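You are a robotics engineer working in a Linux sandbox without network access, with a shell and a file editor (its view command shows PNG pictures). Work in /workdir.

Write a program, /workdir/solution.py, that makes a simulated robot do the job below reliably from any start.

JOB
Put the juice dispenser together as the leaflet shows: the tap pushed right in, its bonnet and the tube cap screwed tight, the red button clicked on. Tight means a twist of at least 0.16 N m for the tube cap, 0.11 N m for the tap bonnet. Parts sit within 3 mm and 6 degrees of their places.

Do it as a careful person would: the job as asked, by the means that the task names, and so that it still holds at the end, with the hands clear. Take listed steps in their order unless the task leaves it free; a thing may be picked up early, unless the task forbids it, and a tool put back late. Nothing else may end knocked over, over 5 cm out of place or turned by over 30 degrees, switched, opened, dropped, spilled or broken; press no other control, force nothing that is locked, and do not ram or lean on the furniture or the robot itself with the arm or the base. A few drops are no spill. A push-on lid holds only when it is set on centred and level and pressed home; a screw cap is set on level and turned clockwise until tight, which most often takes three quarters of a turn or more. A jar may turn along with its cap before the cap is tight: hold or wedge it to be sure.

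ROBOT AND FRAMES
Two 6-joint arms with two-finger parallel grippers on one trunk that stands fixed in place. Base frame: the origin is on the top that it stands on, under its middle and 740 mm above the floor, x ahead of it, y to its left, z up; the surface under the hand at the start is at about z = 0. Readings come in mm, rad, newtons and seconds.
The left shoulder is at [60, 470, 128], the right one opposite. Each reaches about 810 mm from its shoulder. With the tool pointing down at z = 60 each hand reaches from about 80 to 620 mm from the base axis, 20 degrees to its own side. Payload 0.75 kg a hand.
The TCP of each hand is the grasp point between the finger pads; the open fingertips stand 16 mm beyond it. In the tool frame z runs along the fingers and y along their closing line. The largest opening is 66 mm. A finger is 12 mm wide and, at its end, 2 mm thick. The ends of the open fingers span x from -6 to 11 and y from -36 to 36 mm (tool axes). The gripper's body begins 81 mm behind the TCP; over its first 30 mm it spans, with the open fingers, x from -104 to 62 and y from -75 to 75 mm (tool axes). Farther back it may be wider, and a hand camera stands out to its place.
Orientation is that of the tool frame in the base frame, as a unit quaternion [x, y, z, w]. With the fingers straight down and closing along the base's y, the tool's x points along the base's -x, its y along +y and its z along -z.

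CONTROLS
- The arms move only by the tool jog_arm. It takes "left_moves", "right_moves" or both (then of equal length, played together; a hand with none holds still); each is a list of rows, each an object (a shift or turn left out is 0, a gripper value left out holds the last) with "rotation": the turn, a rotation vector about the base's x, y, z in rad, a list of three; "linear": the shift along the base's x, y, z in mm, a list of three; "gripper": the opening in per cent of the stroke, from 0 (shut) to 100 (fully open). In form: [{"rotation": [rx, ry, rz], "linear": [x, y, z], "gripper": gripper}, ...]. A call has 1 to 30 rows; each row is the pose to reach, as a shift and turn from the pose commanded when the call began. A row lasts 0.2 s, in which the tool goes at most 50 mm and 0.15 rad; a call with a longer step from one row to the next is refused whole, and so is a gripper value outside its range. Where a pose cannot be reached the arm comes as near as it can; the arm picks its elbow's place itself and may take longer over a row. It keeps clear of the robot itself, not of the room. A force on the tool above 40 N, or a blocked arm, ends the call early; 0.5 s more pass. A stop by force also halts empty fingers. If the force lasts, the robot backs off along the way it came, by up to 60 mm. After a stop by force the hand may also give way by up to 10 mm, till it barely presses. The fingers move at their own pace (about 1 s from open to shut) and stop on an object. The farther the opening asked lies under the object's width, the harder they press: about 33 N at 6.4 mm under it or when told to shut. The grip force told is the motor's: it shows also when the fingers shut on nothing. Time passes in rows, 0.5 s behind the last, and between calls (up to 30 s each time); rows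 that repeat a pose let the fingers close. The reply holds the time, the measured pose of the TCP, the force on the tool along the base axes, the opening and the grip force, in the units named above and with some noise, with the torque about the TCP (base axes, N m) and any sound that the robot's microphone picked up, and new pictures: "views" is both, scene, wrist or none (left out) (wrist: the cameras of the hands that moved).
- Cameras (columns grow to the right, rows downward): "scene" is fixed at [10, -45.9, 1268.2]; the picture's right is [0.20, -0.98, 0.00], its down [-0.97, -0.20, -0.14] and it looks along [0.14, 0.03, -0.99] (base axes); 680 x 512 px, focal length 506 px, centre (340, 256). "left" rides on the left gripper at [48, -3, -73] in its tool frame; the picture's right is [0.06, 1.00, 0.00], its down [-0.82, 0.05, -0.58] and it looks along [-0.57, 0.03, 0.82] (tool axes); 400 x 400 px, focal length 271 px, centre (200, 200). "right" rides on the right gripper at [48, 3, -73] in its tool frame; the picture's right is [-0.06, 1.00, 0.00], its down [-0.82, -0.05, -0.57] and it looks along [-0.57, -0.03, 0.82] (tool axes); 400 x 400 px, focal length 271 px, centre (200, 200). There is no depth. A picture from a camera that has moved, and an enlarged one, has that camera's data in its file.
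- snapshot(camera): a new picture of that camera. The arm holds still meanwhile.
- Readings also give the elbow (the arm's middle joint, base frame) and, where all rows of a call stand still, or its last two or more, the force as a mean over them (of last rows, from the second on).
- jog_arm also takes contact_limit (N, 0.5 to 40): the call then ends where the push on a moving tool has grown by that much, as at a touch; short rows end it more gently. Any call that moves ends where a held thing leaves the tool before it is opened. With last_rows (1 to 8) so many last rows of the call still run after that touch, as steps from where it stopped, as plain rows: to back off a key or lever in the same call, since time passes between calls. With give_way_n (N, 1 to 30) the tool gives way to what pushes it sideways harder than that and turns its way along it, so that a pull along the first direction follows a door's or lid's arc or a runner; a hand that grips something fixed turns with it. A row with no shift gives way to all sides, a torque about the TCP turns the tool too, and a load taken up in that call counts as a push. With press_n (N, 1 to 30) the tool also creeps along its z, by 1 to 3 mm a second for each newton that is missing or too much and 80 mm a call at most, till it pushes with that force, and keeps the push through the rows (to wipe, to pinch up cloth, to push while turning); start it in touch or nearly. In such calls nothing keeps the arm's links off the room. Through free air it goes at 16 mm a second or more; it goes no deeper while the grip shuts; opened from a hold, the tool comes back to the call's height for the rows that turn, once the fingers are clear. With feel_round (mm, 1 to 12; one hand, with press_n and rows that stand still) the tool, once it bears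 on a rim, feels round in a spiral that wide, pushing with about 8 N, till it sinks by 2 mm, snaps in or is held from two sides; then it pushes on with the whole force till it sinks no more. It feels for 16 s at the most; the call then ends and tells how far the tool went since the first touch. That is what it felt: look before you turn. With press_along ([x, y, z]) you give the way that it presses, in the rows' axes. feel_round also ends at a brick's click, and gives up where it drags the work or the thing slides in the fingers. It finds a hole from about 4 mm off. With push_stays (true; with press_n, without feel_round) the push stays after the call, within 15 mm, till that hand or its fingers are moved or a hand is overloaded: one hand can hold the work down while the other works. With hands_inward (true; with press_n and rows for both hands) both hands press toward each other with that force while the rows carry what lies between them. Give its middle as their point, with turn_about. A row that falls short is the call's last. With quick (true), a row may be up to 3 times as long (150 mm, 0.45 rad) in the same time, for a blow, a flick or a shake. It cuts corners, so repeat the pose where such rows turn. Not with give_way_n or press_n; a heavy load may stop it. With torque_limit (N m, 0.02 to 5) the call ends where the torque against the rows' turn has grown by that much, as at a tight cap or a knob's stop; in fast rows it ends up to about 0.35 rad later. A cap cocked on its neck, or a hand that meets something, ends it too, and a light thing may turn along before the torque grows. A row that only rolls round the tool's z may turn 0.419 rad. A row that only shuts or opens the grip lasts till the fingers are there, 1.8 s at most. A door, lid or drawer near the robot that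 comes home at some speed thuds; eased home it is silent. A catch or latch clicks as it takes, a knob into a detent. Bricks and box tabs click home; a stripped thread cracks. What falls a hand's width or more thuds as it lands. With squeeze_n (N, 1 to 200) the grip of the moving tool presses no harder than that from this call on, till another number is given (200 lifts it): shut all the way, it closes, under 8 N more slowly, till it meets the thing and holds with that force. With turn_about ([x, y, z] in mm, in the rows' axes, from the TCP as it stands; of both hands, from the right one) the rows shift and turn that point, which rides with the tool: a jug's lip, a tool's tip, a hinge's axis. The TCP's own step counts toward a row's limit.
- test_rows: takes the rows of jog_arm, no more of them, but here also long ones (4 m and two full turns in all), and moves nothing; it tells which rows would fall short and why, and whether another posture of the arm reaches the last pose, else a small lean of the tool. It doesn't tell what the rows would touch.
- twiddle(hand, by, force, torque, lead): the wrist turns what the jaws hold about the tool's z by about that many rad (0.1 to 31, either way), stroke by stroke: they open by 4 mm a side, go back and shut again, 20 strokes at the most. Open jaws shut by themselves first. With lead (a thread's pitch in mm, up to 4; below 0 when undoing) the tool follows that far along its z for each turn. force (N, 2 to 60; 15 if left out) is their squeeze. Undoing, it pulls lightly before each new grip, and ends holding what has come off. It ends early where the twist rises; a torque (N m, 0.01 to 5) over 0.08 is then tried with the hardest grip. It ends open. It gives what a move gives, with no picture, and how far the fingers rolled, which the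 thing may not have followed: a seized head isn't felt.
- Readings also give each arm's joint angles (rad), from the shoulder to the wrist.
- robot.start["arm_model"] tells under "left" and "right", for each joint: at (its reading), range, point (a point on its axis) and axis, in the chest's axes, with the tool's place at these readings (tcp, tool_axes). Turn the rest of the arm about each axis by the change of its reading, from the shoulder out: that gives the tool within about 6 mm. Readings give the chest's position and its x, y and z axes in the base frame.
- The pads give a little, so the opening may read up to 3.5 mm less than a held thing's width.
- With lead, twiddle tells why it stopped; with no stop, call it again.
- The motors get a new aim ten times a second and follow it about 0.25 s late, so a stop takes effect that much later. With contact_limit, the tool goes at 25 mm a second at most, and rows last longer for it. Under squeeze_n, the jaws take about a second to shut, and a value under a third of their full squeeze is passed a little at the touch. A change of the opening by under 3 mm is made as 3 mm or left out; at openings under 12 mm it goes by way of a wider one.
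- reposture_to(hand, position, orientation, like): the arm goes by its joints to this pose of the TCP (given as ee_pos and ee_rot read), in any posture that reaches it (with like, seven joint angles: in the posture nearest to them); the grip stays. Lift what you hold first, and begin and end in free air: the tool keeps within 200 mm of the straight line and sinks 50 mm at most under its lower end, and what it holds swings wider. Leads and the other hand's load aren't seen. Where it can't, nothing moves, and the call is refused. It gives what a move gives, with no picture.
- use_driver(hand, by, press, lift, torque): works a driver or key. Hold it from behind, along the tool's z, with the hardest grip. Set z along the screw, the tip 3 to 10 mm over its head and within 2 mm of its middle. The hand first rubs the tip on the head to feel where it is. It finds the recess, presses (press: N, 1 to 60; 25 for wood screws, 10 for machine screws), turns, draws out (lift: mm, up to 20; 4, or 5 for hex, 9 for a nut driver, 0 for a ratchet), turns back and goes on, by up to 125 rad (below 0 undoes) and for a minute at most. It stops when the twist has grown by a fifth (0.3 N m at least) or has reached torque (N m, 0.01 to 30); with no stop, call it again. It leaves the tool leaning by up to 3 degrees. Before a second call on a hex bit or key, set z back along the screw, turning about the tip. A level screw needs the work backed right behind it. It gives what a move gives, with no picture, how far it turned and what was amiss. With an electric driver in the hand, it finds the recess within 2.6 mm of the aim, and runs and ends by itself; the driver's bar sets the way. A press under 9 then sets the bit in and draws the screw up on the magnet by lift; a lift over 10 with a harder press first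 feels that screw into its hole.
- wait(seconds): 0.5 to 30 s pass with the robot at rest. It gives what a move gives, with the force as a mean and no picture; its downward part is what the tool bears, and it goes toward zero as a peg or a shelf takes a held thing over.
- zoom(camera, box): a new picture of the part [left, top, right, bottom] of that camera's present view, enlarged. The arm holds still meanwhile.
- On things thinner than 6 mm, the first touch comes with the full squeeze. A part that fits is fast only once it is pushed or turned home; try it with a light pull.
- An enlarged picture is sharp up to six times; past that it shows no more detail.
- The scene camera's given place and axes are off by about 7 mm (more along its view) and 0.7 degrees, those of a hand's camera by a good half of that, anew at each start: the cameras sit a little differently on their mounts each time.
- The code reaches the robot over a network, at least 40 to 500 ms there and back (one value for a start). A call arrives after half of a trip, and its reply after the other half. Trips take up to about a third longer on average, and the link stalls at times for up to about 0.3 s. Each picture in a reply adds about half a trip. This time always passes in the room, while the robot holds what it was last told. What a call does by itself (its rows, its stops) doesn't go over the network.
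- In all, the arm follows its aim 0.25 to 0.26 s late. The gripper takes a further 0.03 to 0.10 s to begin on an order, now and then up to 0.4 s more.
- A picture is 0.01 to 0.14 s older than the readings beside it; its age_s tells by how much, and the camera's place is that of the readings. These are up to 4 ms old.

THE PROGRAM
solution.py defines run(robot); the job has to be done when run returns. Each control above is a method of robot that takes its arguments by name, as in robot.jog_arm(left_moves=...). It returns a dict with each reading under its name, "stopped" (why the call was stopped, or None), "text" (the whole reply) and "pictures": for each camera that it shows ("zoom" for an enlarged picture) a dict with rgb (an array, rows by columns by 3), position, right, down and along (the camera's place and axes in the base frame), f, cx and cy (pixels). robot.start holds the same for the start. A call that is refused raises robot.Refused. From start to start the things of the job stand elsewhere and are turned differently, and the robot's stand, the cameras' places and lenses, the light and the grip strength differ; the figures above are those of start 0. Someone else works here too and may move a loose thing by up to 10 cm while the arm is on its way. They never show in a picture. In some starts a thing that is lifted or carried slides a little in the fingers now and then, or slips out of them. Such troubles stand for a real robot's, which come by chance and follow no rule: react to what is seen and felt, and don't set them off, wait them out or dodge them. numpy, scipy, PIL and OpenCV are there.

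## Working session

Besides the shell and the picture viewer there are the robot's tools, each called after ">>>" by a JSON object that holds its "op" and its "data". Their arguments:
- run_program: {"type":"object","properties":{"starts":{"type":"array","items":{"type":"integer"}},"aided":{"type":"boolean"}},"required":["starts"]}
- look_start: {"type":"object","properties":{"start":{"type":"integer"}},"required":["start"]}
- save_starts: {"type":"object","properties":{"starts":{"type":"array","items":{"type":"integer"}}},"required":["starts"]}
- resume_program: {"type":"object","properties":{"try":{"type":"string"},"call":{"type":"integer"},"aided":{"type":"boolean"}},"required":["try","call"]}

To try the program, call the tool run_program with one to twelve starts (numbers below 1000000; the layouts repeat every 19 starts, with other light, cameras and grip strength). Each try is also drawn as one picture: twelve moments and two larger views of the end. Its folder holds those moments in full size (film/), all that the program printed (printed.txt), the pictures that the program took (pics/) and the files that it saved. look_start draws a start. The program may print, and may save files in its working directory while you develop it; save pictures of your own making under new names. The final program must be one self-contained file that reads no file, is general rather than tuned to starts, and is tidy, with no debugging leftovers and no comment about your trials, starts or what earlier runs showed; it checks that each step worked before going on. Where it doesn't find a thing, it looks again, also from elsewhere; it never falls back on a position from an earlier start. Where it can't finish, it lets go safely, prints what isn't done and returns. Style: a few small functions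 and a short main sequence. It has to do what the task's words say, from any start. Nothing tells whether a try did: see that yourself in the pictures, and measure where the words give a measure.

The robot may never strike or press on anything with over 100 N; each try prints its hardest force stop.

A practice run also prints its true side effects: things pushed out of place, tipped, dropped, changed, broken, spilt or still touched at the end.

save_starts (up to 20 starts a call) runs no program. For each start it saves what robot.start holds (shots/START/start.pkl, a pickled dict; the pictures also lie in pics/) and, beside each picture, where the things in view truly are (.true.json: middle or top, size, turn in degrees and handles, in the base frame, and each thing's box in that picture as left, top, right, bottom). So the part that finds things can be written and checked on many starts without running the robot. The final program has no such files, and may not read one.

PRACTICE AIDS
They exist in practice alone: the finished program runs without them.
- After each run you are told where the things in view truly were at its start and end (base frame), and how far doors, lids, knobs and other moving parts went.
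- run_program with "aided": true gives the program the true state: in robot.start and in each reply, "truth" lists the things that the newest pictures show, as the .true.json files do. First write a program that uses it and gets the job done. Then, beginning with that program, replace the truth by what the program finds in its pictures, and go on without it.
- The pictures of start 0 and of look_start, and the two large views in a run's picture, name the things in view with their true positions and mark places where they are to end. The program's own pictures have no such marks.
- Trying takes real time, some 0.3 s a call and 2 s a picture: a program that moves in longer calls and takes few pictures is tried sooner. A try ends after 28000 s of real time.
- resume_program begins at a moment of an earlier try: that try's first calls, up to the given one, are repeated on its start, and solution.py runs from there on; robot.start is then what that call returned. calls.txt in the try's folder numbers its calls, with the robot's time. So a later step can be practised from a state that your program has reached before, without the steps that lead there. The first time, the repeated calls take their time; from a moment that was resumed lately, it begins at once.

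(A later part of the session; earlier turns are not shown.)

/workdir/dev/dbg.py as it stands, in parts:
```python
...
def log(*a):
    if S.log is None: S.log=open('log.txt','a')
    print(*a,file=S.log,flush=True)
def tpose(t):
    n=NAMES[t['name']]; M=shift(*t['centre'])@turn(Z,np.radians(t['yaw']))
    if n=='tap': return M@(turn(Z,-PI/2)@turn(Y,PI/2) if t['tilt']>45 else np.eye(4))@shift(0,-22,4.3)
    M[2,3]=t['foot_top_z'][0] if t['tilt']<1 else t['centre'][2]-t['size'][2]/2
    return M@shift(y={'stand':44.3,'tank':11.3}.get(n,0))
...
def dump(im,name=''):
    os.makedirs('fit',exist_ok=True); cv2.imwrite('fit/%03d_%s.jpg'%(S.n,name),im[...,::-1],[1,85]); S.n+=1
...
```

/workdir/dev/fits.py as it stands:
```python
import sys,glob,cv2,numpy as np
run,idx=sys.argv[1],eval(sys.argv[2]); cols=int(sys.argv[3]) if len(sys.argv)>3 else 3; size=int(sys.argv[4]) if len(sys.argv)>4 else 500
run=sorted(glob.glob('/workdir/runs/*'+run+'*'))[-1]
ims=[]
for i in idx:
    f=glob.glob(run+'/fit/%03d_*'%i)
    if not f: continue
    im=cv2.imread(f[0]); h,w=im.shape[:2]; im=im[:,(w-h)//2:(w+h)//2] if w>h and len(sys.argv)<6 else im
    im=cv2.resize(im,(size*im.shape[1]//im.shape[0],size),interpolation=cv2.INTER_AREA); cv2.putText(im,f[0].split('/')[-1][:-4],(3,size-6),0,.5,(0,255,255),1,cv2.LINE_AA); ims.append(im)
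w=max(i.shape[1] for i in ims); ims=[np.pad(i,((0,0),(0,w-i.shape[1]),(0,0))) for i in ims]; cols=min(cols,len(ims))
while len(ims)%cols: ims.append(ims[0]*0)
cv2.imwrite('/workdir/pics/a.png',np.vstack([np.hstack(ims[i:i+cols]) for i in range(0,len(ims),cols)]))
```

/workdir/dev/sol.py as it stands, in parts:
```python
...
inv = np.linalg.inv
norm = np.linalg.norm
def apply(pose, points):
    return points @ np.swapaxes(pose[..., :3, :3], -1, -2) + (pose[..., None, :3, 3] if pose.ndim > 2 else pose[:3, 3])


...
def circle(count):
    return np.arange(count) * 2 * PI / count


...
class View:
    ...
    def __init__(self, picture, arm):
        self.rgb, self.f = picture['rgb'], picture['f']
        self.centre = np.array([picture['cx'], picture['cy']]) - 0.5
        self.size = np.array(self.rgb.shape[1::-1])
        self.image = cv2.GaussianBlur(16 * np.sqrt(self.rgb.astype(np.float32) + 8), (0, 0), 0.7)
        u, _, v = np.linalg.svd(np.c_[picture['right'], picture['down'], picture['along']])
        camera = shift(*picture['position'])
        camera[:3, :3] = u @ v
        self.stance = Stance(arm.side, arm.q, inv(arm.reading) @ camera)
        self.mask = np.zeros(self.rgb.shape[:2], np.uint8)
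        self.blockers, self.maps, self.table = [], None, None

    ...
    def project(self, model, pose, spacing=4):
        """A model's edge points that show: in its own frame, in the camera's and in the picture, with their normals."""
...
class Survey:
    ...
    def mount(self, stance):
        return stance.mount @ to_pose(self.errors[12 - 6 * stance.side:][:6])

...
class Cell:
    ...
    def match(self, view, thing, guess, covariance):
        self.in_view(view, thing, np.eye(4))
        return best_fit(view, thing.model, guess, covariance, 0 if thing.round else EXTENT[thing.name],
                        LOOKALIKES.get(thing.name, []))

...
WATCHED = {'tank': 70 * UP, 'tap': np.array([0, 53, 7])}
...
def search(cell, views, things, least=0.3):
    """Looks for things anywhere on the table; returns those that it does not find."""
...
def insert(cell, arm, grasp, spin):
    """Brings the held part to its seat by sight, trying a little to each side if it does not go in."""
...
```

```bash
cd /workdir/dev; ./lg 100_start227 "=== STEP 6" "^END" | grep -v "^ \[" | cut -c1-165 | head -110
```

```text
=== STEP 6 fit the plunger #532 t1180
> fetch plunger #532 t1180
-> pick right plunger #532 t1180
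 fit 130 rest ok r plunger score 0.58 n 70 sur 0.2 moved [0.9 0.5 0.1 -0. 0. 0. ] vs truth [2.9 0.4 -0.1 0. -0. 0. ]
 fit 131 rest ok r plunger score 0.52 n 76 sur 0.4 moved [-0.1 0. 0.1 0.1 -0.1 0. ] vs truth [2.9 0.5 -0. -0. 0.1 0. ]
 fit 132 held ok r plunger score 0.63 n 28 sur 0.9 moved [1.8 -1.5 -13.3 -1. -0.7 0.1] vs truth [-0. -1.5 -14.3 1.3 1.3 1. ]
> brace left #542 t1195
> insert right #553 t1214
 fit 133 held ok r plunger score 0.43 n 165 sur 6.0 moved [4.6 -14.2 -4.4 -4.1 -1.4 0.5] vs truth [-1.6 17.8 -19.7 -0. -5.3 2. ]
 fit 134 rest ok r tap score 0.66 n 259 sur 1.0 moved [-2. -0.3 -0.3 0.5 -0.4 -0.1] vs truth [-0.5 2.7 -0.5 1.2 -0.3 -0.1]
 fit 135 held ok r plunger score 0.40 n 172 sur 4.2 moved [5.8 -11.7 -3. -4.3 -2.6 -0.1] vs truth [-5.7 25.3 -24.2 1.5 -4.3 6. ]
 fit 136 rest ok r tap score 0.67 n 251 sur 0.5 moved [-0.1 -0.1 -0.2 0.1 0.1 -0.2] vs truth [-0.5 2.6 -0.7 1.2 -0.1 -0.2]
-> enter right #560 t1228
-< enter True
> release right #583 t1254
 !! #585 STOP: None | heard: thud
> is_seated right plunger #589 t1268
 fit 137 rest ok r tap score 0.65 n 210 sur 0.8 moved [0.1 -0.3 -0. 0.4 -0.6 0. ] vs truth [-0.4 2.6 -0.3 1.1 -0.5 -0.9]
 fit 138 rest ok r plunger score 0.40 n 39 sur 2.0 moved [-1.7 -1.8 0.1 2.9 -2.9 0. ] vs truth [-24.9 223.3 155.8 2.4 3.3 90. ]
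 fit 139 rest ok r tap score 0.60 n 214 sur 1.0 moved [-0.4 -0.2 0. 0.3 -0.2 -0. ] vs truth [-0.7 2.4 -0.3 1.4 -0.7 -0.9]
 fit 140 rest FAIL r plunger score 0.29 n 33 sur 2.3 moved [0.2 0.9 -4.2 -0.1 -0.1 0. ] vs truth [-25.5 221.9 151.6 2.5 3.2 90. ]
 fit 141 rest ok r tap score 0.58 n 155 sur 0.8 moved [-0.3 0.2 -0.2 0.2 0.1 0. ] vs truth [-0.9 2.7 -0.5 1.5 -0.5 -0.9]
 fit 142 rest FAIL r plunger score 0.29 n 38 sur 0.1 moved [-0.1 -0.1 -0. -0. 0.1 -0. ] vs truth [-25. 223.2 155.7 2.3 3.3 90. ]
 misfit [1.1 -10.8 4.8 4.8]
 TRUTH plunger [150.0, -174.0, 6.0] yaw 111.0 tilt 90 [-2.0, 15.0] in seat [223.2 1.6 -167. -0. -0. -166. ]
< is_seated False
> recover #596 t1290
 fit 143 rest ok l stand score 0.62 n 499 sur 1.0 moved [0.5 -0.3 -0.2 -0.1 -0.3 0.1] vs truth [1.3 3.1 -0.2 0.6 -0.1 0.2]
 fit 144 rest ok l stand score 0.60 n 406 sur 1.6 moved [-1.3 0.7 -0.1 0.3 0.3 -0. ] vs truth [-0. 3.8 -0.1 1. 0.4 0.2]
 fit 145 rest FAIL l plunger score 0.31 n 38 sur 0.4 moved [-1.1 0.9 0.5 -0.5 -0.4 0. ] vs truth [-24.1 222.1 156.3 2.7 2.8 90. ]
 fit 146 rest FAIL l plunger score 0.34 n 85 sur 3.7 moved [9.6 9.8 -0.9 -4.4 2.3 0. ] vs truth [-35.3 213.8 155.9 -0.2 -1. 90. ]
 fit 147 rest FAIL l plunger score 0.33 n 39 sur 0.2 moved [-0.4 0.5 0.1 -0.3 -0.4 -0. ] vs truth [-24.7 222.5 155.9 2.7 2.9 90. ]
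-> find plunger #619 t1366
--> find holder #619 t1366
---> search #631 t1405
 search holder MISSING
---> station_views #631 t1405
---> search #658 t1456
 search holder [272.2 -255.6 -0.1] yaw -90 err [3.2 0.4 -0.1]
 fit 148 rest FAIL r plunger score 0.33 n 82 sur 0.8 moved [0.9 1.8 -0.1 0.1 0.4 -0. ] vs truth [103.1 -117.6 28.8 -0.2 -0.4 90. ]
 fit 149 rest FAIL r plunger score 0.22 n 88 sur 2.5 moved [-2.1 -7.1 -0.5 0.5 -0.2 0. ] vs truth [94.1 -114.5 28.4 -0.6 0.2 90. ]
 fit 150 rest FAIL r plunger score 0.19 n 84 sur 2.8 moved [-8.1 -0.9 -0.7 -0. -0.6 0. ] vs truth [100.3 -108.5 28.2 -0.1 0.7 90. ]
--> search #678 t1533
 search plunger MISSING
--> station_views #678 t1533
--> search #704 t1573
 search plunger MISSING
 !! #733 STOP: None | left hand out of reach, approached as far as the arm can: row 19 (row 19: the arm would meet the robot's body; short by 13.0 mm and 0.07 rad)
--> search #742 t1719
 search plunger [129.1 -182.1 6.1] yaw -160 err [-20.9 -8.1 25.1]
=== STEP 6 fit the plunger #742 t1719
> fetch plunger #742 t1719
-> pick right plunger #742 t1719
 fit 151 rest ok r plunger score 0.47 n 94 sur 0.5 moved [-0.2 -2. 0.8 -2.2 0.3 -0. ] vs truth [-19.5 -9.7 25. 52.7 22.5 90. ]
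 fit 152 rest ok r plunger score 0.45 n 108 sur 0.4 moved [0.2 1.6 -0.2 2.1 -0.3 0. ] vs truth [-20.3 -8.3 25. 53.5 20.5 90. ]
 fit 153 held ok r plunger score 0.51 n 94 sur 1.9 moved [6.2 -2. -2.4 1.3 8.2 0.1] vs truth [-21.8 -10.2 17.8 52.8 20.3 91. ]
> brace left #752 t1742
> insert right #763 t1761
 fit 154 held FAIL r plunger score 0.35 n 178 sur 3.1 moved [-11.8 3. 0.3 3.7 14.7 -0.2] vs truth [2.9 -0.4 -1.9 -2.7 15.2 8. ]
XXXX insert raised: the plunger is not properly in the hand ['insert', 'line_up', 'look_at_seat', 'check_hold']
> recover #767 t1772
-> lay_by right #776 t1802
--> put_down right #776 t1802
 fit 155 held ok r plunger score 0.51 n 96 sur 1.5 moved [-1.6 1.1 -1.4 1.2 2.1 -0.1] vs truth [-19.3 -13.1 16. 44. 36.6 83. ]
---> release right #784 t1818
 fit 156 rest ok r plunger score 0.66 n 102 sur 1.1 moved [3. 5.1 1.7 2.6 -1.5 0. ] vs truth [-16.6 -14.5 25. 45.8 34.4 90. ]
 fit 157 rest ok l stand score 0.65 n 453 sur 1.6 moved [1.4 -0.5 -0.2 -0.4 -0.4 -0. ] vs truth [0.4 3.5 -0.3 0.6 -0. 0.2]
 fit 158 rest ok l stand score 0.60 n 416 sur 0.9 moved [-0.5 0.1 0.1 0.1 0.1 -0.2] vs truth [-0.3 3.9 -0.1 1. 0.3 -0. ]
 fit 159 rest ok r plunger score 0.57 n 120 sur 0.8 moved [0.1 -0.7 0.3 -1.7 -2. -0. ] vs truth [-16.1 -14.7 24.6 45.4 34.8 90. ]
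 fit 160 rest ok r plunger score 0.64 n 113 sur 0.6 moved [-0. 0.2 -0.1 0.4 0.1 0. ] vs truth [-16.3 -14.6 24.7 45.6 34.6 90. ]
 fit 161 rest ok r plunger score 0.62 n 97 sur 1.1 moved [0.6 -0.1 -0.9 0.2 0.5 0. ] vs truth [-17. -15. 24.1 45.5 34.7 90. ]
=== STEP 6 fit the plunger #808 t1903
> fetch plunger #808 t1903
-> pick right plunger #808 t1903
 fit 162 rest ok r plunger score 0.46 n 90 sur 0.4 moved [-0.4 -0.8 0.4 -1.7 1. 0.1] vs truth [-15.8 -15.3 24.2 44.3 36.3 90. ]
 fit 163 rest ok r plunger score 0.44 n 109 sur 0.3 moved [0.4 0.6 0.2 1.4 -0.8 -0.1] vs truth [-16.1 -14.7 24.1 45.3 35. 90. ]
 fit 164 held ok r plunger score 0.62 n 100 sur 2.8 moved [-2.3 0.1 -3.9 4.9 10.9 -0.1] vs truth [-17.1 -15.1 24. 43.5 35.7 96. ]
> brace left #826 t1927
> insert right #837 t1946
 fit 165 held ok r plunger score 0.42 n 206 sur 0.8 moved [-0.1 0.5 -0. 0. 0.4 0.1] vs truth [3.6 6.7 -1.3 -2. 0.7 5. ]
 fit 166 rest ok r tap score 0.81 n 27 sur 0.5 moved [-2. 0.1 0.4 0. 0.4 -0.8] vs truth [-1.4 2.9 -0.4 0.9 0.6 -1. ]
 fit 167 held ok r plunger score 0.36 n 201 sur 2.0 moved [1. 0.6 1.5 0.8 -1.2 -0.2] vs truth [1.8 6.9 -0.1 0.3 -1.5 7. ]
 fit 168 rest ok r tap score 0.57 n 130 sur 1.7 moved [0.2 -0.4 0.4 0.6 1.2 0.1] vs truth [-1.2 2.4 -0.2 1.5 1.7 -0.9]
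-> enter right #845 t1964
-< enter False
 fit 169 held ok r plunger score 0.41 n 204 sur 1.2 moved [-0.9 0.3 -1.4 0.3 1. -0. ] vs truth [2.7 5.6 -1.4 -1.3 -0.9 11. ]
 fit 170 rest ok r tap score 0.57 n 109 sur 1.0 moved [-0.1 0. 0.6 0.8 -0.1 -0. ] vs truth [-1.2 2.8 -0.2 1.7 0.1 -1. ]
-> enter right #865 t1990
-< enter False
 fit 171 held ok r plunger score 0.44 n 204 sur 0.7 moved [0.1 0.1 -0.6 0. -0.1 -0. ] vs truth [3.2 5.3 -1.2 -1.7 -0.3 10. ]
 fit 172 rest ok r tap score 0.53 n 123 sur 1.7 moved [-0.2 -0.2 0.4 0.8 1.3 -0. ] vs truth [-1.3 2.6 -0.4 1.6 1.6 -1. ]
-> enter right #896 t2026
-< enter False
 fit 173 held ok r plunger score 0.44 n 203 sur 0.5 moved [0. 0. 0.5 0.1 -0.1 -0. ] vs truth [2.7 5.8 -1.1 -1.2 -1.8 10. ]
 fit 174 rest ok r tap score 0.60 n 119 sur 1.8 moved [0. -0.2 0.3 0.7 1.5 0. ] vs truth [-1.3 2.6 -0.5 1.5 1.7 -1. ]
-> enter right #913 t2048
-< enter False
 fit 175 held ok r plunger score 0.39 n 203 sur 0.9 moved [-0.1 -0.6 0.6 -0.5 -0.1 0.1] vs truth [2.5 7.6 -1.3 -1.7 -1.9 8. ]
 fit 176 rest ok r tap score 0.57 n 102 sur 1.4 moved [-0.6 -0.7 0.5 0.2 1.2 -0.2] vs truth [-1.5 3.1 -1.3 1.1 1.4 -0.3]
-> enter right #935 t2076
-< enter False
 fit 177 held ok r plunger score 0.44 n 208 sur 1.6 moved [-0.5 1. -1.6 0.5 0.7 -0. ] vs truth [2.6 5.1 -1.6 -0.8 -0.5 10. ]
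 fit 178 rest ok r tap score 0.60 n 133 sur 2.0 moved [-0.6 0.1 0.1 1. 1.5 -0.2] vs truth [-2.1 2.9 -0.6 1.9 1.7 -0.6]
-> enter right #954 t2100
-< enter False
 fit 179 held ok r plunger score 0.44 n 208 sur 1.1 moved [-0.1 -0.3 -0.2 0.4 -0.1 -0.1] vs truth [3.3 5.9 -1.8 -1.5 -1.7 9. ]
 fit 180 rest ok r tap score 0.60 n 138 sur 2.1 moved [0. 0.4 -0. 1. 1.7 -0. ] vs truth [-2.1 3.1 -0.8 1.9 1.9 -0.6]
-> enter right #965 t2116
-< enter False
 fit 181 held ok r plunger score 0.44 n 188 sur 1.6 moved [-0.3 -1. 0. -1.2 0.4 0.2] vs truth [4. 6.3 -1.5 -2.8 -1.9 10. ]
```

```bash
cd /workdir/dev; python3 fits.py 100_start227 "[131,132,133,135,154,165]" 3 600;  ./lg 100_start227 "=== STEP 6" "> enter" all | grep -v "follow err" | cut -c1-165 | grep -v "jog_ l"
```

```text
=== STEP 6 fit the plunger #532 t1180
> fetch plunger #532 t1180
-> pick right plunger #532 t1180
 . #533 t1185 jog_ r 15 g29 [256. -286.4 122.8] F [1. 0. 2.] M [-0.09, 0.06, 0.03] gap 29.0 lead 427 
 . #534 snapshot right
 fit 130 rest ok r plunger score 0.58 n 70 sur 0.2 moved [0.9 0.5 0.1 -0. 0. 0. ] vs truth [2.9 0.4 -0.1 0. -0. 0. ]
 . #535 t1188 jog_ r 4 [257.4 -285.7 90.8] F [0. 1. 2.] M [-0.05, 0.14, -0.03] gap 29.0 lead 33 
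 . #536 t1189 jog_ r 1 [256.1 -287.3 87.9] F [1. 0. 3.] M [-0.07, 0.11, -0.01] gap 29.0 lead 6 
 . settle 1 [-0.6 0.6 -0.9 0.2 -0.1 0. ]
 . #537 snapshot right
 fit 131 rest ok r plunger score 0.52 n 76 sur 0.4 moved [-0.1 0. 0.1 0.1 -0.1 0. ] vs truth [2.9 0.5 -0. -0. 0.1 0. ]
 . #538 t1191 jog_ r 3 [255.4 -287.2 66.3] F [1. 0. 2.] M [-0.08, 0.15, 0.0] gap 29.0 lead 24 
 . #539 t1192 jog_ r 1 [255.5 -287.1 62.6] F [0. 0. 2.] M [-0.08, 0.12, 0.0] gap 29.0 lead 6 
 . settle 1 [-0.1 0.7 -0.6 0.1 -0.1 0.1]
 . #540 t1194 jog_ r 1 g0 [255.5 -287.2 62. ] F [-1. -1. 2.] M [0.09, -0.12, 0.01] gap 5.6 lead 4 
 . #541 t1195 jog_ r 5 [255.6 -286.7 101.6] F [0. 1. -4.] M [0.11, -0.15, 0.0] gap 5.6 lead 36 
 . #542 snapshot right
 fit 132 held ok r plunger score 0.63 n 28 sur 0.9 moved [1.8 -1.5 -13.3 -1. -0.7 0.1] vs truth [-0. -1.5 -14.3 1.3 1.3 1. ]
 [0.33, 0.56, 0.58, 0.58, 0.63, 0.61]
> brace left #542 t1195
 . settle 0 [-1. 1.4 -1.7 -0.1 -0.2 0.2]
> insert right #553 t1214
 . #554 t1220 jog_ r 21 [124.8 41.1 266.8] F [-1. -7. -4.] M [-0.16, 0.06, 0.05] gap 5.6 lead 387 
 . #555 t1221 jog_ r 2 [124. 40.1 269.5] F [2. 9. 3.] M [-0.1, 0.05, 0.0] gap 5.6 lead 8 
 . #556 t1223 jog_ r 4 [106.7 20.6 266.6] F [2. 11. 5.] M [-0.08, 0.05, 0.06] gap 5.6 lead 32 
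 . #557 zoom right
 fit 133 held ok r plunger score 0.43 n 165 sur 6.0 moved [4.6 -14.2 -4.4 -4.1 -1.4 0.5] vs truth [-1.6 17.8 -19.7 -0. -5.3 2. ]
 [0.19, 0.3, 0.43, 0.39, 0.31, 0.31]
 fit 134 rest ok r tap score 0.66 n 259 sur 1.0 moved [-2. -0.3 -0.3 0.5 -0.4 -0.1] vs truth [-0.5 2.7 -0.5 1.2 -0.3 -0.1]
 . #558 t1226 jog_ r 5 [126.1 34.9 261.1] F [-2. -10. -5.] M [0.18, 0.04, 0.01] gap 5.6 lead 35 
 . #559 t1228 jog_ r 3 [113.7 17. 259.8] F [2. 12. 3.] M [-0.16, 0.07, 0.06] gap 5.6 lead 24 
 . #560 zoom right
 fit 135 held ok r plunger score 0.40 n 172 sur 4.2 moved [5.8 -11.7 -3. -4.3 -2.6 -0.1] vs truth [-5.7 25.3 -24.2 1.5 -4.3 6. ]
 [0.12, 0.28, 0.4, 0.4, 0.37, 0.42]
 fit 136 rest ok r tap score 0.67 n 251 sur 0.5 moved [-0.1 -0.1 -0.2 0.1 0.1 -0.2] vs truth [-0.5 2.6 -0.7 1.2 -0.1 -0.2]
```

View /workdir/pics/a.png

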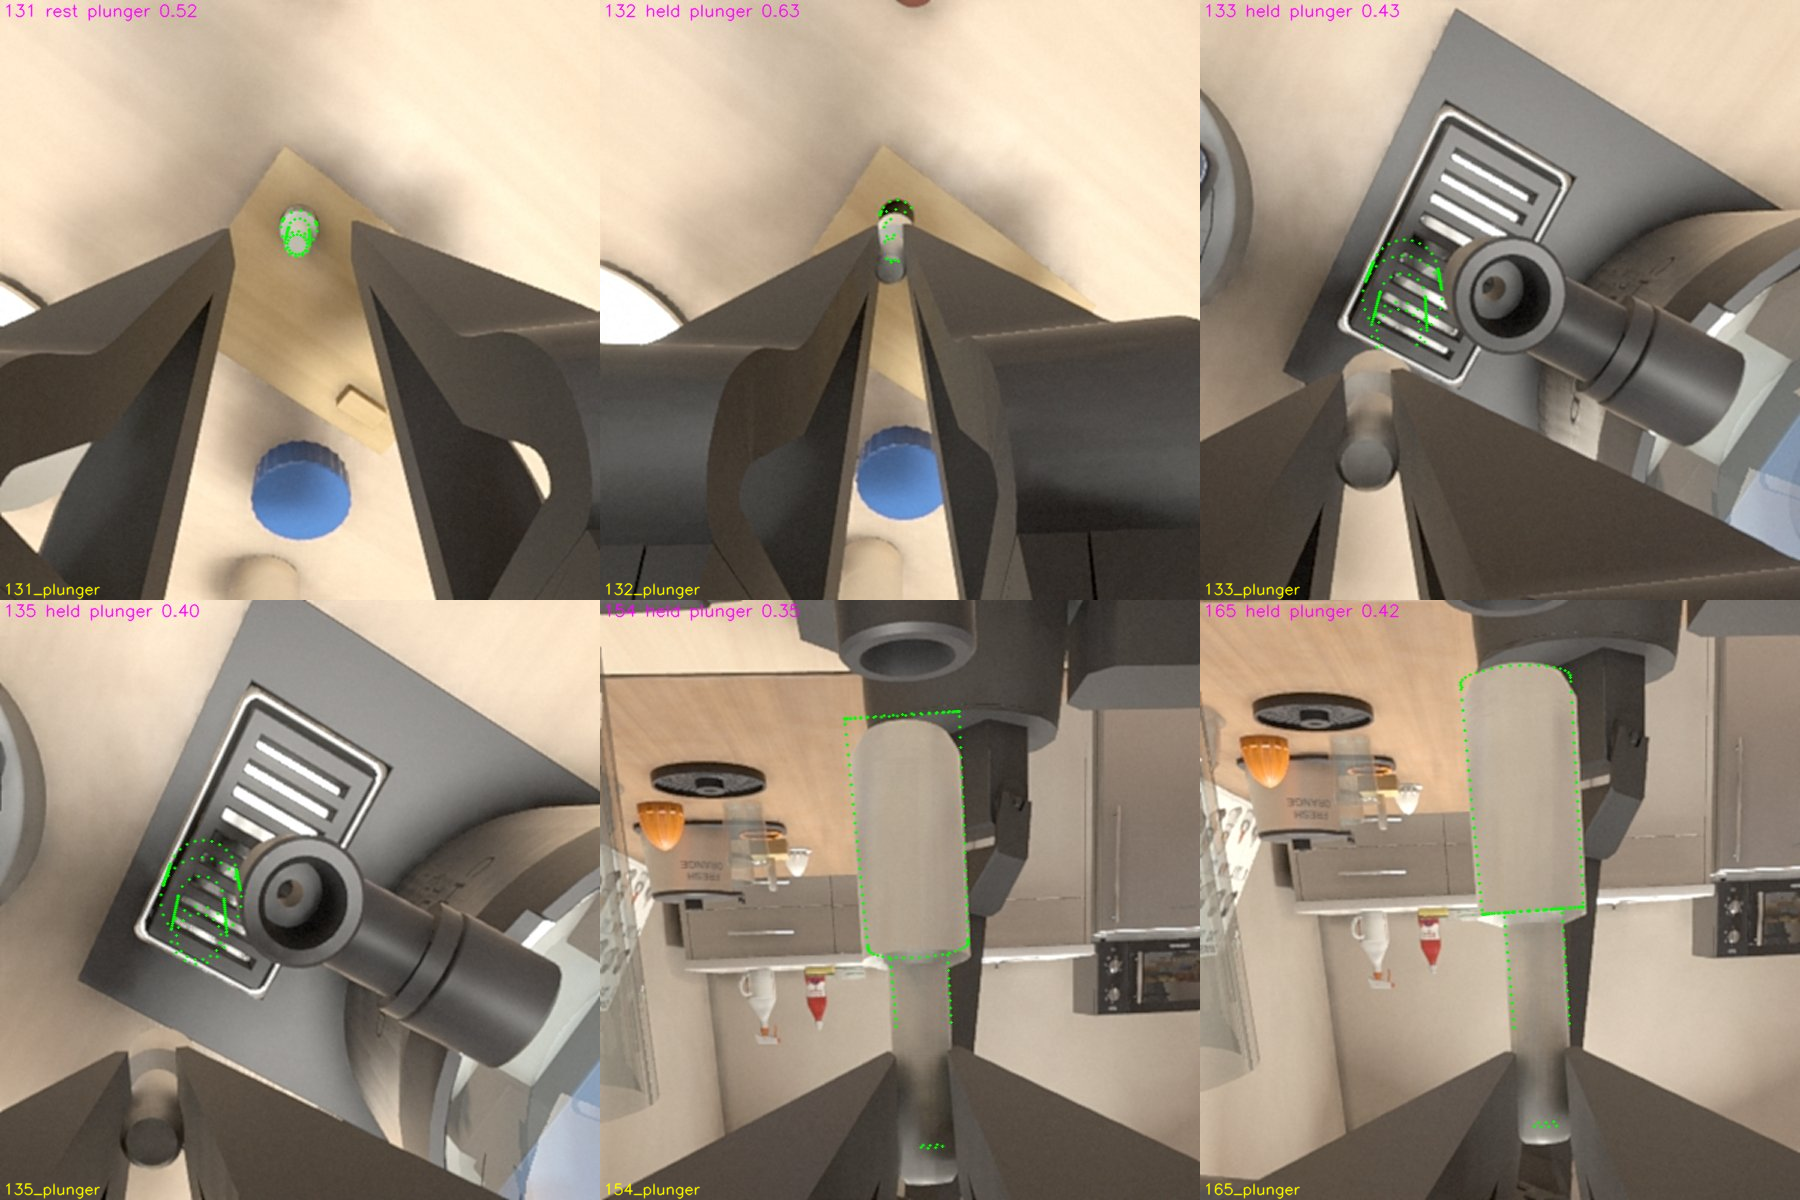

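```bash
cd /workdir/dev; sed -n '/^class Survey/,$p' ../src/c_vision.py; ls -d ../runs/*/fit | wc -l; ls ../runs/*/fit/p*.pkl 2>/dev/null | cut -d/ -f3 | uniq -c | awk '{printf "%s:%s ",$2,$1}'; df -h /workdir | tail -1
```

```text
class Survey:
    """Least squares over all sightings for joint offsets, camera mounts and resting things.

    The unknowns are six joint offsets and six mount errors for each arm,
    and six more for each place at which a thing has rested.
    """
    SIGMA = np.array(2 * ([0.02, 0.02, 0.02, 0.06, 0.05, 0.01] + [4] * 3 + [0.007] * 3))
    CAMERA_NOISE, MODEL_NOISE = spread(0.5, 0.5, 0.002, 0.002), spread(0.2, 0.5, 0.004, 0.003)

    def __init__(self):
        self.errors, self.covariance = np.zeros(24), np.diag(self.SIGMA ** 2)
        self.places, self.priors, self.sightings = [], [], []

    def offsets(self, side):
        return self.errors[6 - 6 * side:][:6]

    def mount(self, stance):
        return stance.mount @ to_pose(self.errors[12 - 6 * stance.side:][:6])

    def camera(self, stance):
        """The camera's pose, and how it moves with the calibration errors."""
        side, first, jacobian = stance.side, 6 - 6 * stance.side, np.zeros((6, 24))
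        frames = chain(side, stance.q + self.offsets(side))
        pose = frames[-1] @ self.mount(stance)
        for j, axis in enumerate(AXES):
            jacobian[:, first + j] = adjoint(inv(pose) @ frames[j])[:, 3 + axis] * (-side if axis == Z else 1)
        jacobian[:, first + 6:first + 12] = np.eye(6)
        return pose, jacobian

    def add_place(self, pose, covariance):
        self.places.append(pose)
        self.priors.append((pose, inv(covariance)))
        self.covariance = np.pad(self.covariance, (0, 6))
        self.covariance[-6:, -6:] = covariance
        return len(self.places) - 1

    def linearise(self, stance, pose):
        """A pose as the camera should see it, how that moves with the errors and the pose, and the noise left over."""
        camera, jacobian = self.camera(stance)
        pose = inv(camera) @ pose
        carry = adjoint(inv(pose))
        return pose, np.c_[-carry @ jacobian, np.eye(6)], carry @ self.CAMERA_NOISE @ carry.T + self.MODEL_NOISE

    def predict(self, stance, place):
        """A place as the camera should see it, with its covariance."""
        pose, jacobian, noise = self.linearise(stance, self.places[place])
        unknowns = np.r_[0:24, 24 + 6 * place:30 + 6 * place]
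        return pose, jacobian @ self.covariance[np.ix_(unknowns, unknowns)] @ jacobian.T + noise

    def preview(self, stance, pose):
        """The same for a pose that is taken to be exact."""
        pose, jacobian, noise = self.linearise(stance, pose)
        return pose, jacobian[:, :24] @ self.covariance[:24, :24] @ jacobian[:, :24].T + noise

    def solve(self):
        for _ in range(2):
            size = len(self.covariance)
            normal, pull = np.zeros((size, size)), np.zeros(size)
            normal[:24, :24], pull[:24] = np.diag(self.SIGMA ** -2), -self.errors / self.SIGMA ** 2
            for k, (pose, weight) in enumerate(self.priors):
                own = slice(24 + 6 * k, 30 + 6 * k)
                normal[own, own], pull[own] = weight, -weight @ to_vector(inv(pose) @ self.places[k])
            for stance, place, fit in self.sightings:
                pose, jacobian, noise = self.linearise(stance, self.places[place])
                unknowns = np.r_[0:24, 24 + 6 * place:30 + 6 * place]
                damp = inv(np.eye(6) + fit.information @ noise)
                weight, error = damp @ fit.information, to_vector(inv(pose) @ fit.pose)
                trust = 1 / (1 + error @ weight @ error / 15) if fit.settled else 1
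                normal[np.ix_(unknowns, unknowns)] += trust * jacobian.T @ weight @ jacobian
                pull[unknowns] += trust * jacobian.T @ (weight @ error + damp @ fit.pull)
                fit.settled = True
            self.covariance = inv(normal)
            step = self.covariance @ pull
            self.errors += step[:24]
            self.places = [pose @ to_pose(d) for pose, d in zip(self.places, step[24:].reshape(-1, 6))]
96
030_start16:13 031_start16:14 034_start16:26 036_start16:4 037_start16:12 038_start16:4 042_start16:10 043_start16:9 049_start16:11 053_start16:12 054_start16:10 056_start16:23 057_start16:12 059_start16:35 067_start16:23 067_start3:46 067_start4:62 067_start9:23 068_start16:49 068_start3:50 068_start4:123 068_start9:231 070_start57:76 070_start58:217 070_start60:129 070_start73:66 075_start76:142 075_start81:262 075_start87:205 075_start88:168 077_start78:164 077_start80:255 077_start81:134 077_start88:188 078_start78:213 078_start79:540 078_start81:6 078_start82:247 079_start102:41 079_start103:25 079_start105:38 079_start108:39 080_start102:234 080_start103:289 080_start105:285 080_start108:276 082_start102:2 085_start109:252 085_start110:239 085_start111:282 085_start112:289 086_start113:272 086_start114:256 086_start115:272 086_start117:262 097_start201:12 098_start201:30 099_start201:15 100_start220:300 100_start221:279 100_start222:326 100_start223:253 100_start224:398 100_start225:245 100_start226:346 100_start227:212 100_start228:162 100_start229:252 100_start231:227 100_start232:359 /dev/vda        252G   15G   67G  19% /
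```

```bash
cd /workdir/dev; cat > held_set.py <<'EOF'
import sys,glob,pickle,re; sys.path.insert(0,'/workdir/dev')
from dbg import *
MID={'stand':(0,-44.3,73.5),'pan':(0,0,8),'grid':(0,0,10.5),'block':(0,0,10.5),'tank':(0,-11.3,60),'tap':(0,22,-4.3),'plunger':(0,0,25),'bonnet':(0,0,8),'button':(0,0,8),'tube':(0,0,60),'cap':(0,0,8),'lid':(0,0,23),'holder':(0,0,14)}
def err(a,pose=None):
    return apply(a['camera']@(a['pose'] if pose is None else pose),np.array(MID[a['name']],float))-np.array(a['truth']['centre'])
if __name__=='__main__':
    chains=[]
    for d in sorted(glob.glob('/workdir/runs/07[5-9]*')+glob.glob('/workdir/runs/08*')+glob.glob('/workdir/runs/1*')):
        if not os.path.exists(d+'/log.txt') or not glob.glob(d+'/fit/p*'): continue
        cks=sorted(glob.glob(d+'/ck*.pkl'),key=os.path.getsize)
        if not cks: continue
        cell=pickle.load(open(cks[-1],'rb'))[0]
        mounts={a.name[0]:cell.survey.mount(a.lens.stance) for a in cell.arms}
        ev=[]; gap={'l':0,'r':0}
        for l in open(d+'/log.txt'):
            m=re.match(r'\s+fit (\d+) (held|rest) (ok|FAIL) (l|r) (\w+)',l)
            g=re.search(r'jog_ (l|r) .* gap ([\d.]+)',l)
            if g: gap[g.group(1)]=float(g.group(2))
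            if m: ev.append((int(m.group(1)),*m.groups()[1:],gap[m.group(4)]))
            elif re.match(r'-*> pick',l): ev.append('pick')
            elif re.match(r'-*> enter',l): ev.append('enter')
        load=lambda e: pickle.load(open(d+'/fit/p%03d_%s.pkl'%(e[0],e[4]),'rb'))
        cur=None; entered=0
        for i,e in enumerate(ev):
            if e=='pick': cur=None; entered=0; continue
            if e=='enter': entered+=1; continue
            if e[1]!='held': continue
            a=load(e)
            if not a['truth']: continue
            ref=None
            for j in (i+1,i+2,i-1):
                if 0<=j<len(ev) and not isinstance(ev[j],str) and ev[j][1:4]==('rest','ok',e[3]):
                    b=load(ev[j])
                    if b['truth'] and (norm((b['camera']-a['camera'])[:3,3])<(3 if j>i else 40)):
                        Tb=tpose(b['truth']); Wb=b['camera']@b['pose']
                        ref=err(b)+((a['camera']-b['camera'])[:3,3] if j>i else 0); break
            a.update(ref=ref,side=e[3],mount=mounts[e[3]],gap=e[5],id='%s:%d'%(d.split('/')[-1],e[0]),ok=e[2]=='ok',entered=entered)
            if cur is None or e[4] in WATCHED: cur=[]; chains.append(cur)
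            if len(cur)<6: cur.append(a)
    pickle.dump(chains,open('/workdir/dev/held.pkl','wb'))
    print(len(chains),sum(map(len,chains)))
EOF
python3 held_set.py; cat > /tmp/h1.py <<'EOF'
from held_set import *
chains=pickle.load(open('held.pkl','rb'))
from collections import Counter
print(Counter(c[0]['name'] for c in chains))
for c in chains:
    out=[]
    for a in c:
        if a['ref'] is None or a['entered']: continue
        T=(a['camera']@inv(a['mount']))[:3,:3]
        s=-(err(a,c[0]['guess'])-a['ref'])@T; e=(err(a)-a['ref'])@T
        out.append((s,e,a))
    if any(norm(s)>4.5 or norm(e)>3.5 for s,e,a in out):
        print(c[0]['id'],c[0]['name'],' | '.join('slid %s err %s t%d%s'%(s.round().astype(int),e.round().astype(int),a['truth']['tilt'],'' if a['ok'] else ' F') for s,e,a in out[:3]).replace('  ',' ').replace('[ ','['))
EOF
PYTHONPATH=. python3 /tmp/h1.py | cut -c1-190
```

```text
600 1306Traceback (most recent call last):
  File "/tmp/h1.py", line 1, in <module>
    from held_set import *
  File "/workdir/dev/held_set.py", line 2, in <module>
    from dbg import *
  File "/workdir/dev/dbg.py", line 2, in <module>
    import numpy as np, cv2, sol
ModuleNotFoundError: No module named 'cv2'
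```

```bash
cd /workdir/dev; PYTHONPATH=.:$PYTHONPATH python3 /tmp/h1.py | cut -c1-170
```

```text
Counter({'tap': 193, 'tank': 62, 'grid': 59, 'pan': 58, 'block': 43, 'bonnet': 41, 'plunger': 32, 'tube': 32, 'cap': 32, 'button': 27, 'lid': 21})
075_start76:14 pan slid [-1 1 0] err [1 0 0] t0 | slid [1 0 -2] err [-1 0 1] t1 | slid [3 2 -2] err [-3 -1 2] t1
075_start76:100 tank slid [1 0 1] err [1 -1 6] t1
075_start76:102 tank slid [-1 2 -6] err [0 0 4] t3
075_start76:133 tap slid [1 0 5] err [1 0 -3] t5
075_start81:83 block slid [0 0 0] err [-1 0 0] t1 | slid [1 0 5] err [0 0 0] t1 | slid [0 0 5] err [0 0 0] t1
075_start87:99 plunger slid [-1 0 -2] err [0 -1 1] t1 | slid [-1 -2 -4] err [-1 1 3] t0 | slid [-1 -1 -4] err [-1 1 3] t1
075_start87:112 bonnet slid [1 1 -1] err [-1 -1 1] t1 | slid [0 0 -3] err [0 0 6] t2 | slid [1 -1 -3] err [-2 0 6] t3 F
075_start88:66 block slid [-1 1 0] err [0 -1 -1] t0 | slid [0 1 6] err [0 -1 0] t2 | slid [-1 1 6] err [0 0 0] t0
077_start78:74 tank slid [3 0 4] err [-1 0 2] t1
077_start78:76 tank slid [0 1 -3] err [-2 -1 4] t1
077_start80:121 plunger slid [1 -1 -1] err [-1 0 3] t1 | slid [1 -1 -2] err [-1 0 5] t1 | slid [0 -1 -2] err [-1 0 4] t1
077_start80:134 bonnet slid [0 0 -2] err [-3 0 3] t0 | slid [-1 0 -4] err [-3 0 7] t4 | slid [-1 0 -3] err [-3 -1 7] t3
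077_start88:51 pan slid [0 0 -1] err [0 0 1] t1 | slid [0 0 -2] err [1 0 3] t3 | slid [-2 -1 -2] err [0 0 3] t2
077_start88:178 tank slid [-1 0 -1] err [3 -4 7] t1
077_start88:180 tank slid [-2 4 -7] err [3 -5 8] t2
078_start82:106 plunger slid [0 0 -1] err [-2 0 3] t0 | slid [0 -1 -2] err [-3 0 4] t2 | slid [1 -1 -2] err [-3 1 4] t1
078_start82:119 bonnet slid [0 0 -1] err [-3 -1 3] t1 | slid [0 -1 -3] err [-3 1 5] t8 | slid [0 -2 -3] err [-3 1 5] t7
078_start82:146 button slid [0 1 0] err [0 -1 -1] t1 | slid [-1 5 -2] err [1 -5 2] t2 | slid [-1 3 -1] err [1 -3 1] t2
079_start105:25 pan slid [0 0 -1] err [0 0 0] t1 | slid [-1 -1 -2] err [3 0 2] t1 | slid [0 -1 -3] err [2 0 3] t1
079_start108:19 bonnet slid [0 0 -2] err [-2 0 4] t0
080_start102:41 grid slid [-12  1  3] err [11 -1 -2] t26 F
080_start103:127 plunger slid [1 -1 -1] err [-1 1 1] t1 | slid [0 0 -3] err [2 0 5] t1 | slid [1 0 -3] err [-2 0 3] t0
080_start103:178 button slid [0 0 0] err [0 0 0] t1 | slid [-1 6 -3] err [1 -6 3] t1
080_start103:210 tube slid [2 0 -2] err [-1 1 3] t1 | slid [2 1 -2] err [-1 0 3] t1 | slid [2 1 -2] err [-2 0 3] t1
080_start108:142 plunger slid [0 -1 -1] err [-1 0 1] t90 | slid [1 0 -2] err [-2 -1 4] t0 | slid [0 0 -2] err [-2 0 3] t0
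080_start108:155 bonnet slid [0 -1 -2] err [0 0 2] t1 | slid [1 -2 -1] err [-3 1 3] t2 | slid [0 -1 -1] err [-1 -1 3] t2
085_start109:118 plunger slid [1 1 -1] err [-2 -1 3] t0 | slid [1 0 -1] err [-2 0 3] t2 | slid [1 0 -1] err [-2 0 4] t1
085_start109:131 bonnet slid [1 1 -1] err [-4 -1 2] t1 | slid [0 -1 -3] err [-3 0 4] t3 | slid [-1 -1 -2] err [-3 1 3] t6
085_start111:23 pan slid [1 -1 -2] err [0 0 1] t0 | slid [1 0 -4] err [1 -1 3] t1 | slid [1 -1 -4] err [0 0 4] t2
085_start111:100 tank slid [-1 0 -1] err [0 0 15] t3
085_start111:142 plunger slid [0 1 -1] err [0 -1 1] t1 | slid [-1 1 -2] err [-1 0 4] t1 | slid [0 0 -1] err [-1 0 4] t3
086_start113:104 tap slid [0 -1 -1] err [-1 1 4] t90
086_start113:126 plunger slid [0 0 -2] err [-6 0 19] t1 | slid [0 0 -2] err [-7 0 23] t2 | slid [0 0 -3] err [-7 0 23] t6
086_start113:139 bonnet slid [0 1 -1] err [-2 -1 3] t1 | slid [0 0 -1] err [-3 0 3] t6 | slid [0 0 0] err [-2 0 3] t7
086_start115:118 plunger slid [0 0 -1] err [0 1 0] t1 | slid [0 0 -2] err [-1 0 2] t1 | slid [0 0 -2] err [-1 0 4] t1
086_start115:256 lid slid [1 1 -1] err [0 0 0] t1 | slid [-3 3 4] err [0 -1 2] t3 | slid [-3 2 5] err [-1 0 0] t1
086_start117:42 block slid [-2 0 -1] err [-4 -3 0] t20 | slid [-3 -1 -2] err [-1 1 1] t13 | slid [-2 -1 -2] err [0 0 1] t3
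100_start220:25 pan slid [1 -1 -2] err [-2 0 1] t1 | slid [-1 -1 -1] err [-4 -3 7] t1 | slid [-1 0 -2] err [-3 -4 7] t2
100_start220:38 grid slid [0 1 0] err [7 -1 4] t0 | slid [0 0 -1] err [7 1 5] t0 | slid [0 0 -1] err [8 0 5] t0
100_start220:68 grid slid [1 0 0] err [6 -1 4] t1 | slid [0 -1 -1] err [7 0 5] t0 | slid [1 -1 -1] err [7 0 5] t1
100_start220:166 plunger slid [0 1 -1] err [-1 -1 3] t1 | slid [1 0 -3] err [-2 0 5] t1 | slid [0 0 -3] err [-1 0 5] t1
100_start221:77 tank slid [-1 -1 -1] err [-1 0 4] t1
100_start223:109 plunger slid [0 0 -1] err [-2 -1 3] t1 | slid [0 0 -2] err [-3 0 4] t1 | slid [1 0 -1] err [-3 0 3] t3
100_start224:71 grid slid [0 1 0] err [8 -1 4] t0 | slid [1 1 -1] err [7 -1 4] t1 | slid [1 0 -1] err [7 0 5] t1
100_start224:101 grid slid [0 1 -1] err [7 0 4] t1 | slid [0 0 -2] err [7 0 5] t1 | slid [0 1 -2] err [7 0 5] t2
100_start224:207 bonnet slid [0 0 -1] err [-2 -1 4] t1 | slid [0 0 -2] err [-2 1 5] t6 | slid [0 0 -2] err [-2 0 5] t5
100_start225:23 pan slid [1 0 -1] err [-1 0 1] t0 | slid [1 1 -5] err [0 0 4] t2 | slid [1 1 -4] err [-3 0 1] t2
100_start225:110 plunger slid [0 1 -1] err [-4 -1 8] t1 | slid [0 1 -1] err [-5 0 11] t1 | slid [-1 1 -1] err [-4 -1 11] t2
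100_start226:112 tank slid [2 -1 -2] err [0 0 5] t1
100_start227:25 pan slid [0 1 -3] err [-4 3 7] t1 | slid [1 0 -5] err [-8 5 15] t2 | slid [1 0 -5] err [-8 5 15] t3
100_start227:132 plunger slid [0 -1 -1] err [-1 0 15] t1 | slid [0 0 -2] err [9 5 23] t2 | slid [0 -1 -2] err [18 7 28] t6
100_start227:153 plunger slid [1 0 -1] err [-3 -1 11] t91
100_start227:164 plunger slid [4 -1 -1] err [-1 0 6] t96 | slid [3 0 -1] err [0 0 6] t5 | slid [2 0 -1] err [-1 0 5] t7
100_start227:201 plunger slid [0 1 0] err [-3 -1 7] t91 | slid [0 0 0] err [14 11 3] t1
100_start228:14 bonnet slid [-1 1 -2] err [-3 -1 2] t1
100_start228:141 plunger slid [0 0 -1] err [-3 -1 2] t1 | slid [0 0 -3] err [-3 -1 5] t3 | slid [1 -1 -4] err [-4 3 21] t1
100_start229:116 plunger slid [-1 0 -1] err [0 0 1] t0 | slid [0 0 -3] err [-1 0 2] t2 | slid [0 0 -3] err [-3 0 5] t1
100_start229:129 bonnet slid [0 0 -1] err [-2 0 3] t0 | slid [1 1 -3] err [-3 -1 4] t8 | slid [1 0 -2] err [-4 0 3] t8
```

```bash
cd /workdir/dev; cat > held_lib.py <<'EOF'
from held_set import *
class V(View):
    def __init__(s,a):
        s.rgb,s.f,s.centre=a['rgb'],a['f'],a['centre']; s.size=np.array(s.rgb.shape[1::-1])
        s.image=cv2.GaussianBlur(16*np.sqrt(s.rgb.astype(np.float32)+8),(0,0),0.7)
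        s.mask=a['mask'].astype(np.uint8); s.blockers=[(sol.MODELS[n],p) for n,p in a['blockers']]; s.maps=None; s.table=None; s.stance=None
def chains(): return pickle.load(open('/workdir/dev/held.pkl','rb'))
def crop(view,model,pose,size=450,text='',pad=1.5):
    uv=view.project(model,pose,5)[2]; c=(uv.min(0)+uv.max(0))/2; r=max(np.ptp(uv,axis=0).max()/2*pad,25); s=size/2/r
    im=cv2.warpAffine(((view.rgb/255.)**.7*255).astype(np.uint8),np.array([[s,0,size/2-s*c[0]],[0,s,size/2-s*c[1]]]),(size,size),flags=cv2.INTER_CUBIC)
    for u,v in (uv-c)*s+size/2: cv2.circle(im,(int(round(u*8)),int(round(v*8))),9,(0,255,0),-1,cv2.LINE_AA,3)
    cv2.putText(im,text,(3,16),0,.5,(255,0,255),1,cv2.LINE_AA); return im
def save(ims,cols=4):
    while len(ims)%cols: ims.append(ims[0]*0)
    cv2.imwrite('/workdir/pics/a.png',np.vstack([np.hstack(ims[i:i+cols]) for i in range(0,len(ims),cols)])[...,::-1])
EOF
cat > /tmp/h2.py <<'EOF'
from held_lib import *
C={c[0]['id']:c for c in chains()}; ims=[]
for k in '100_start229:129','100_start224:207','085_start109:131','077_start80:134','100_start220:166','100_start225:110','086_start113:126','100_start223:109':
    c=C[k]; a=c[1]; v=V(a)
    ims.append(crop(v,MODELS[a['name']],c[0]['guess'],text=k,pad=1.3 if a['name']=='bonnet' else 1.8))
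save(ims)
EOF
PYTHONPATH=.:$PYTHONPATH python3 /tmp/h2.py
```

```text
(no output)
```

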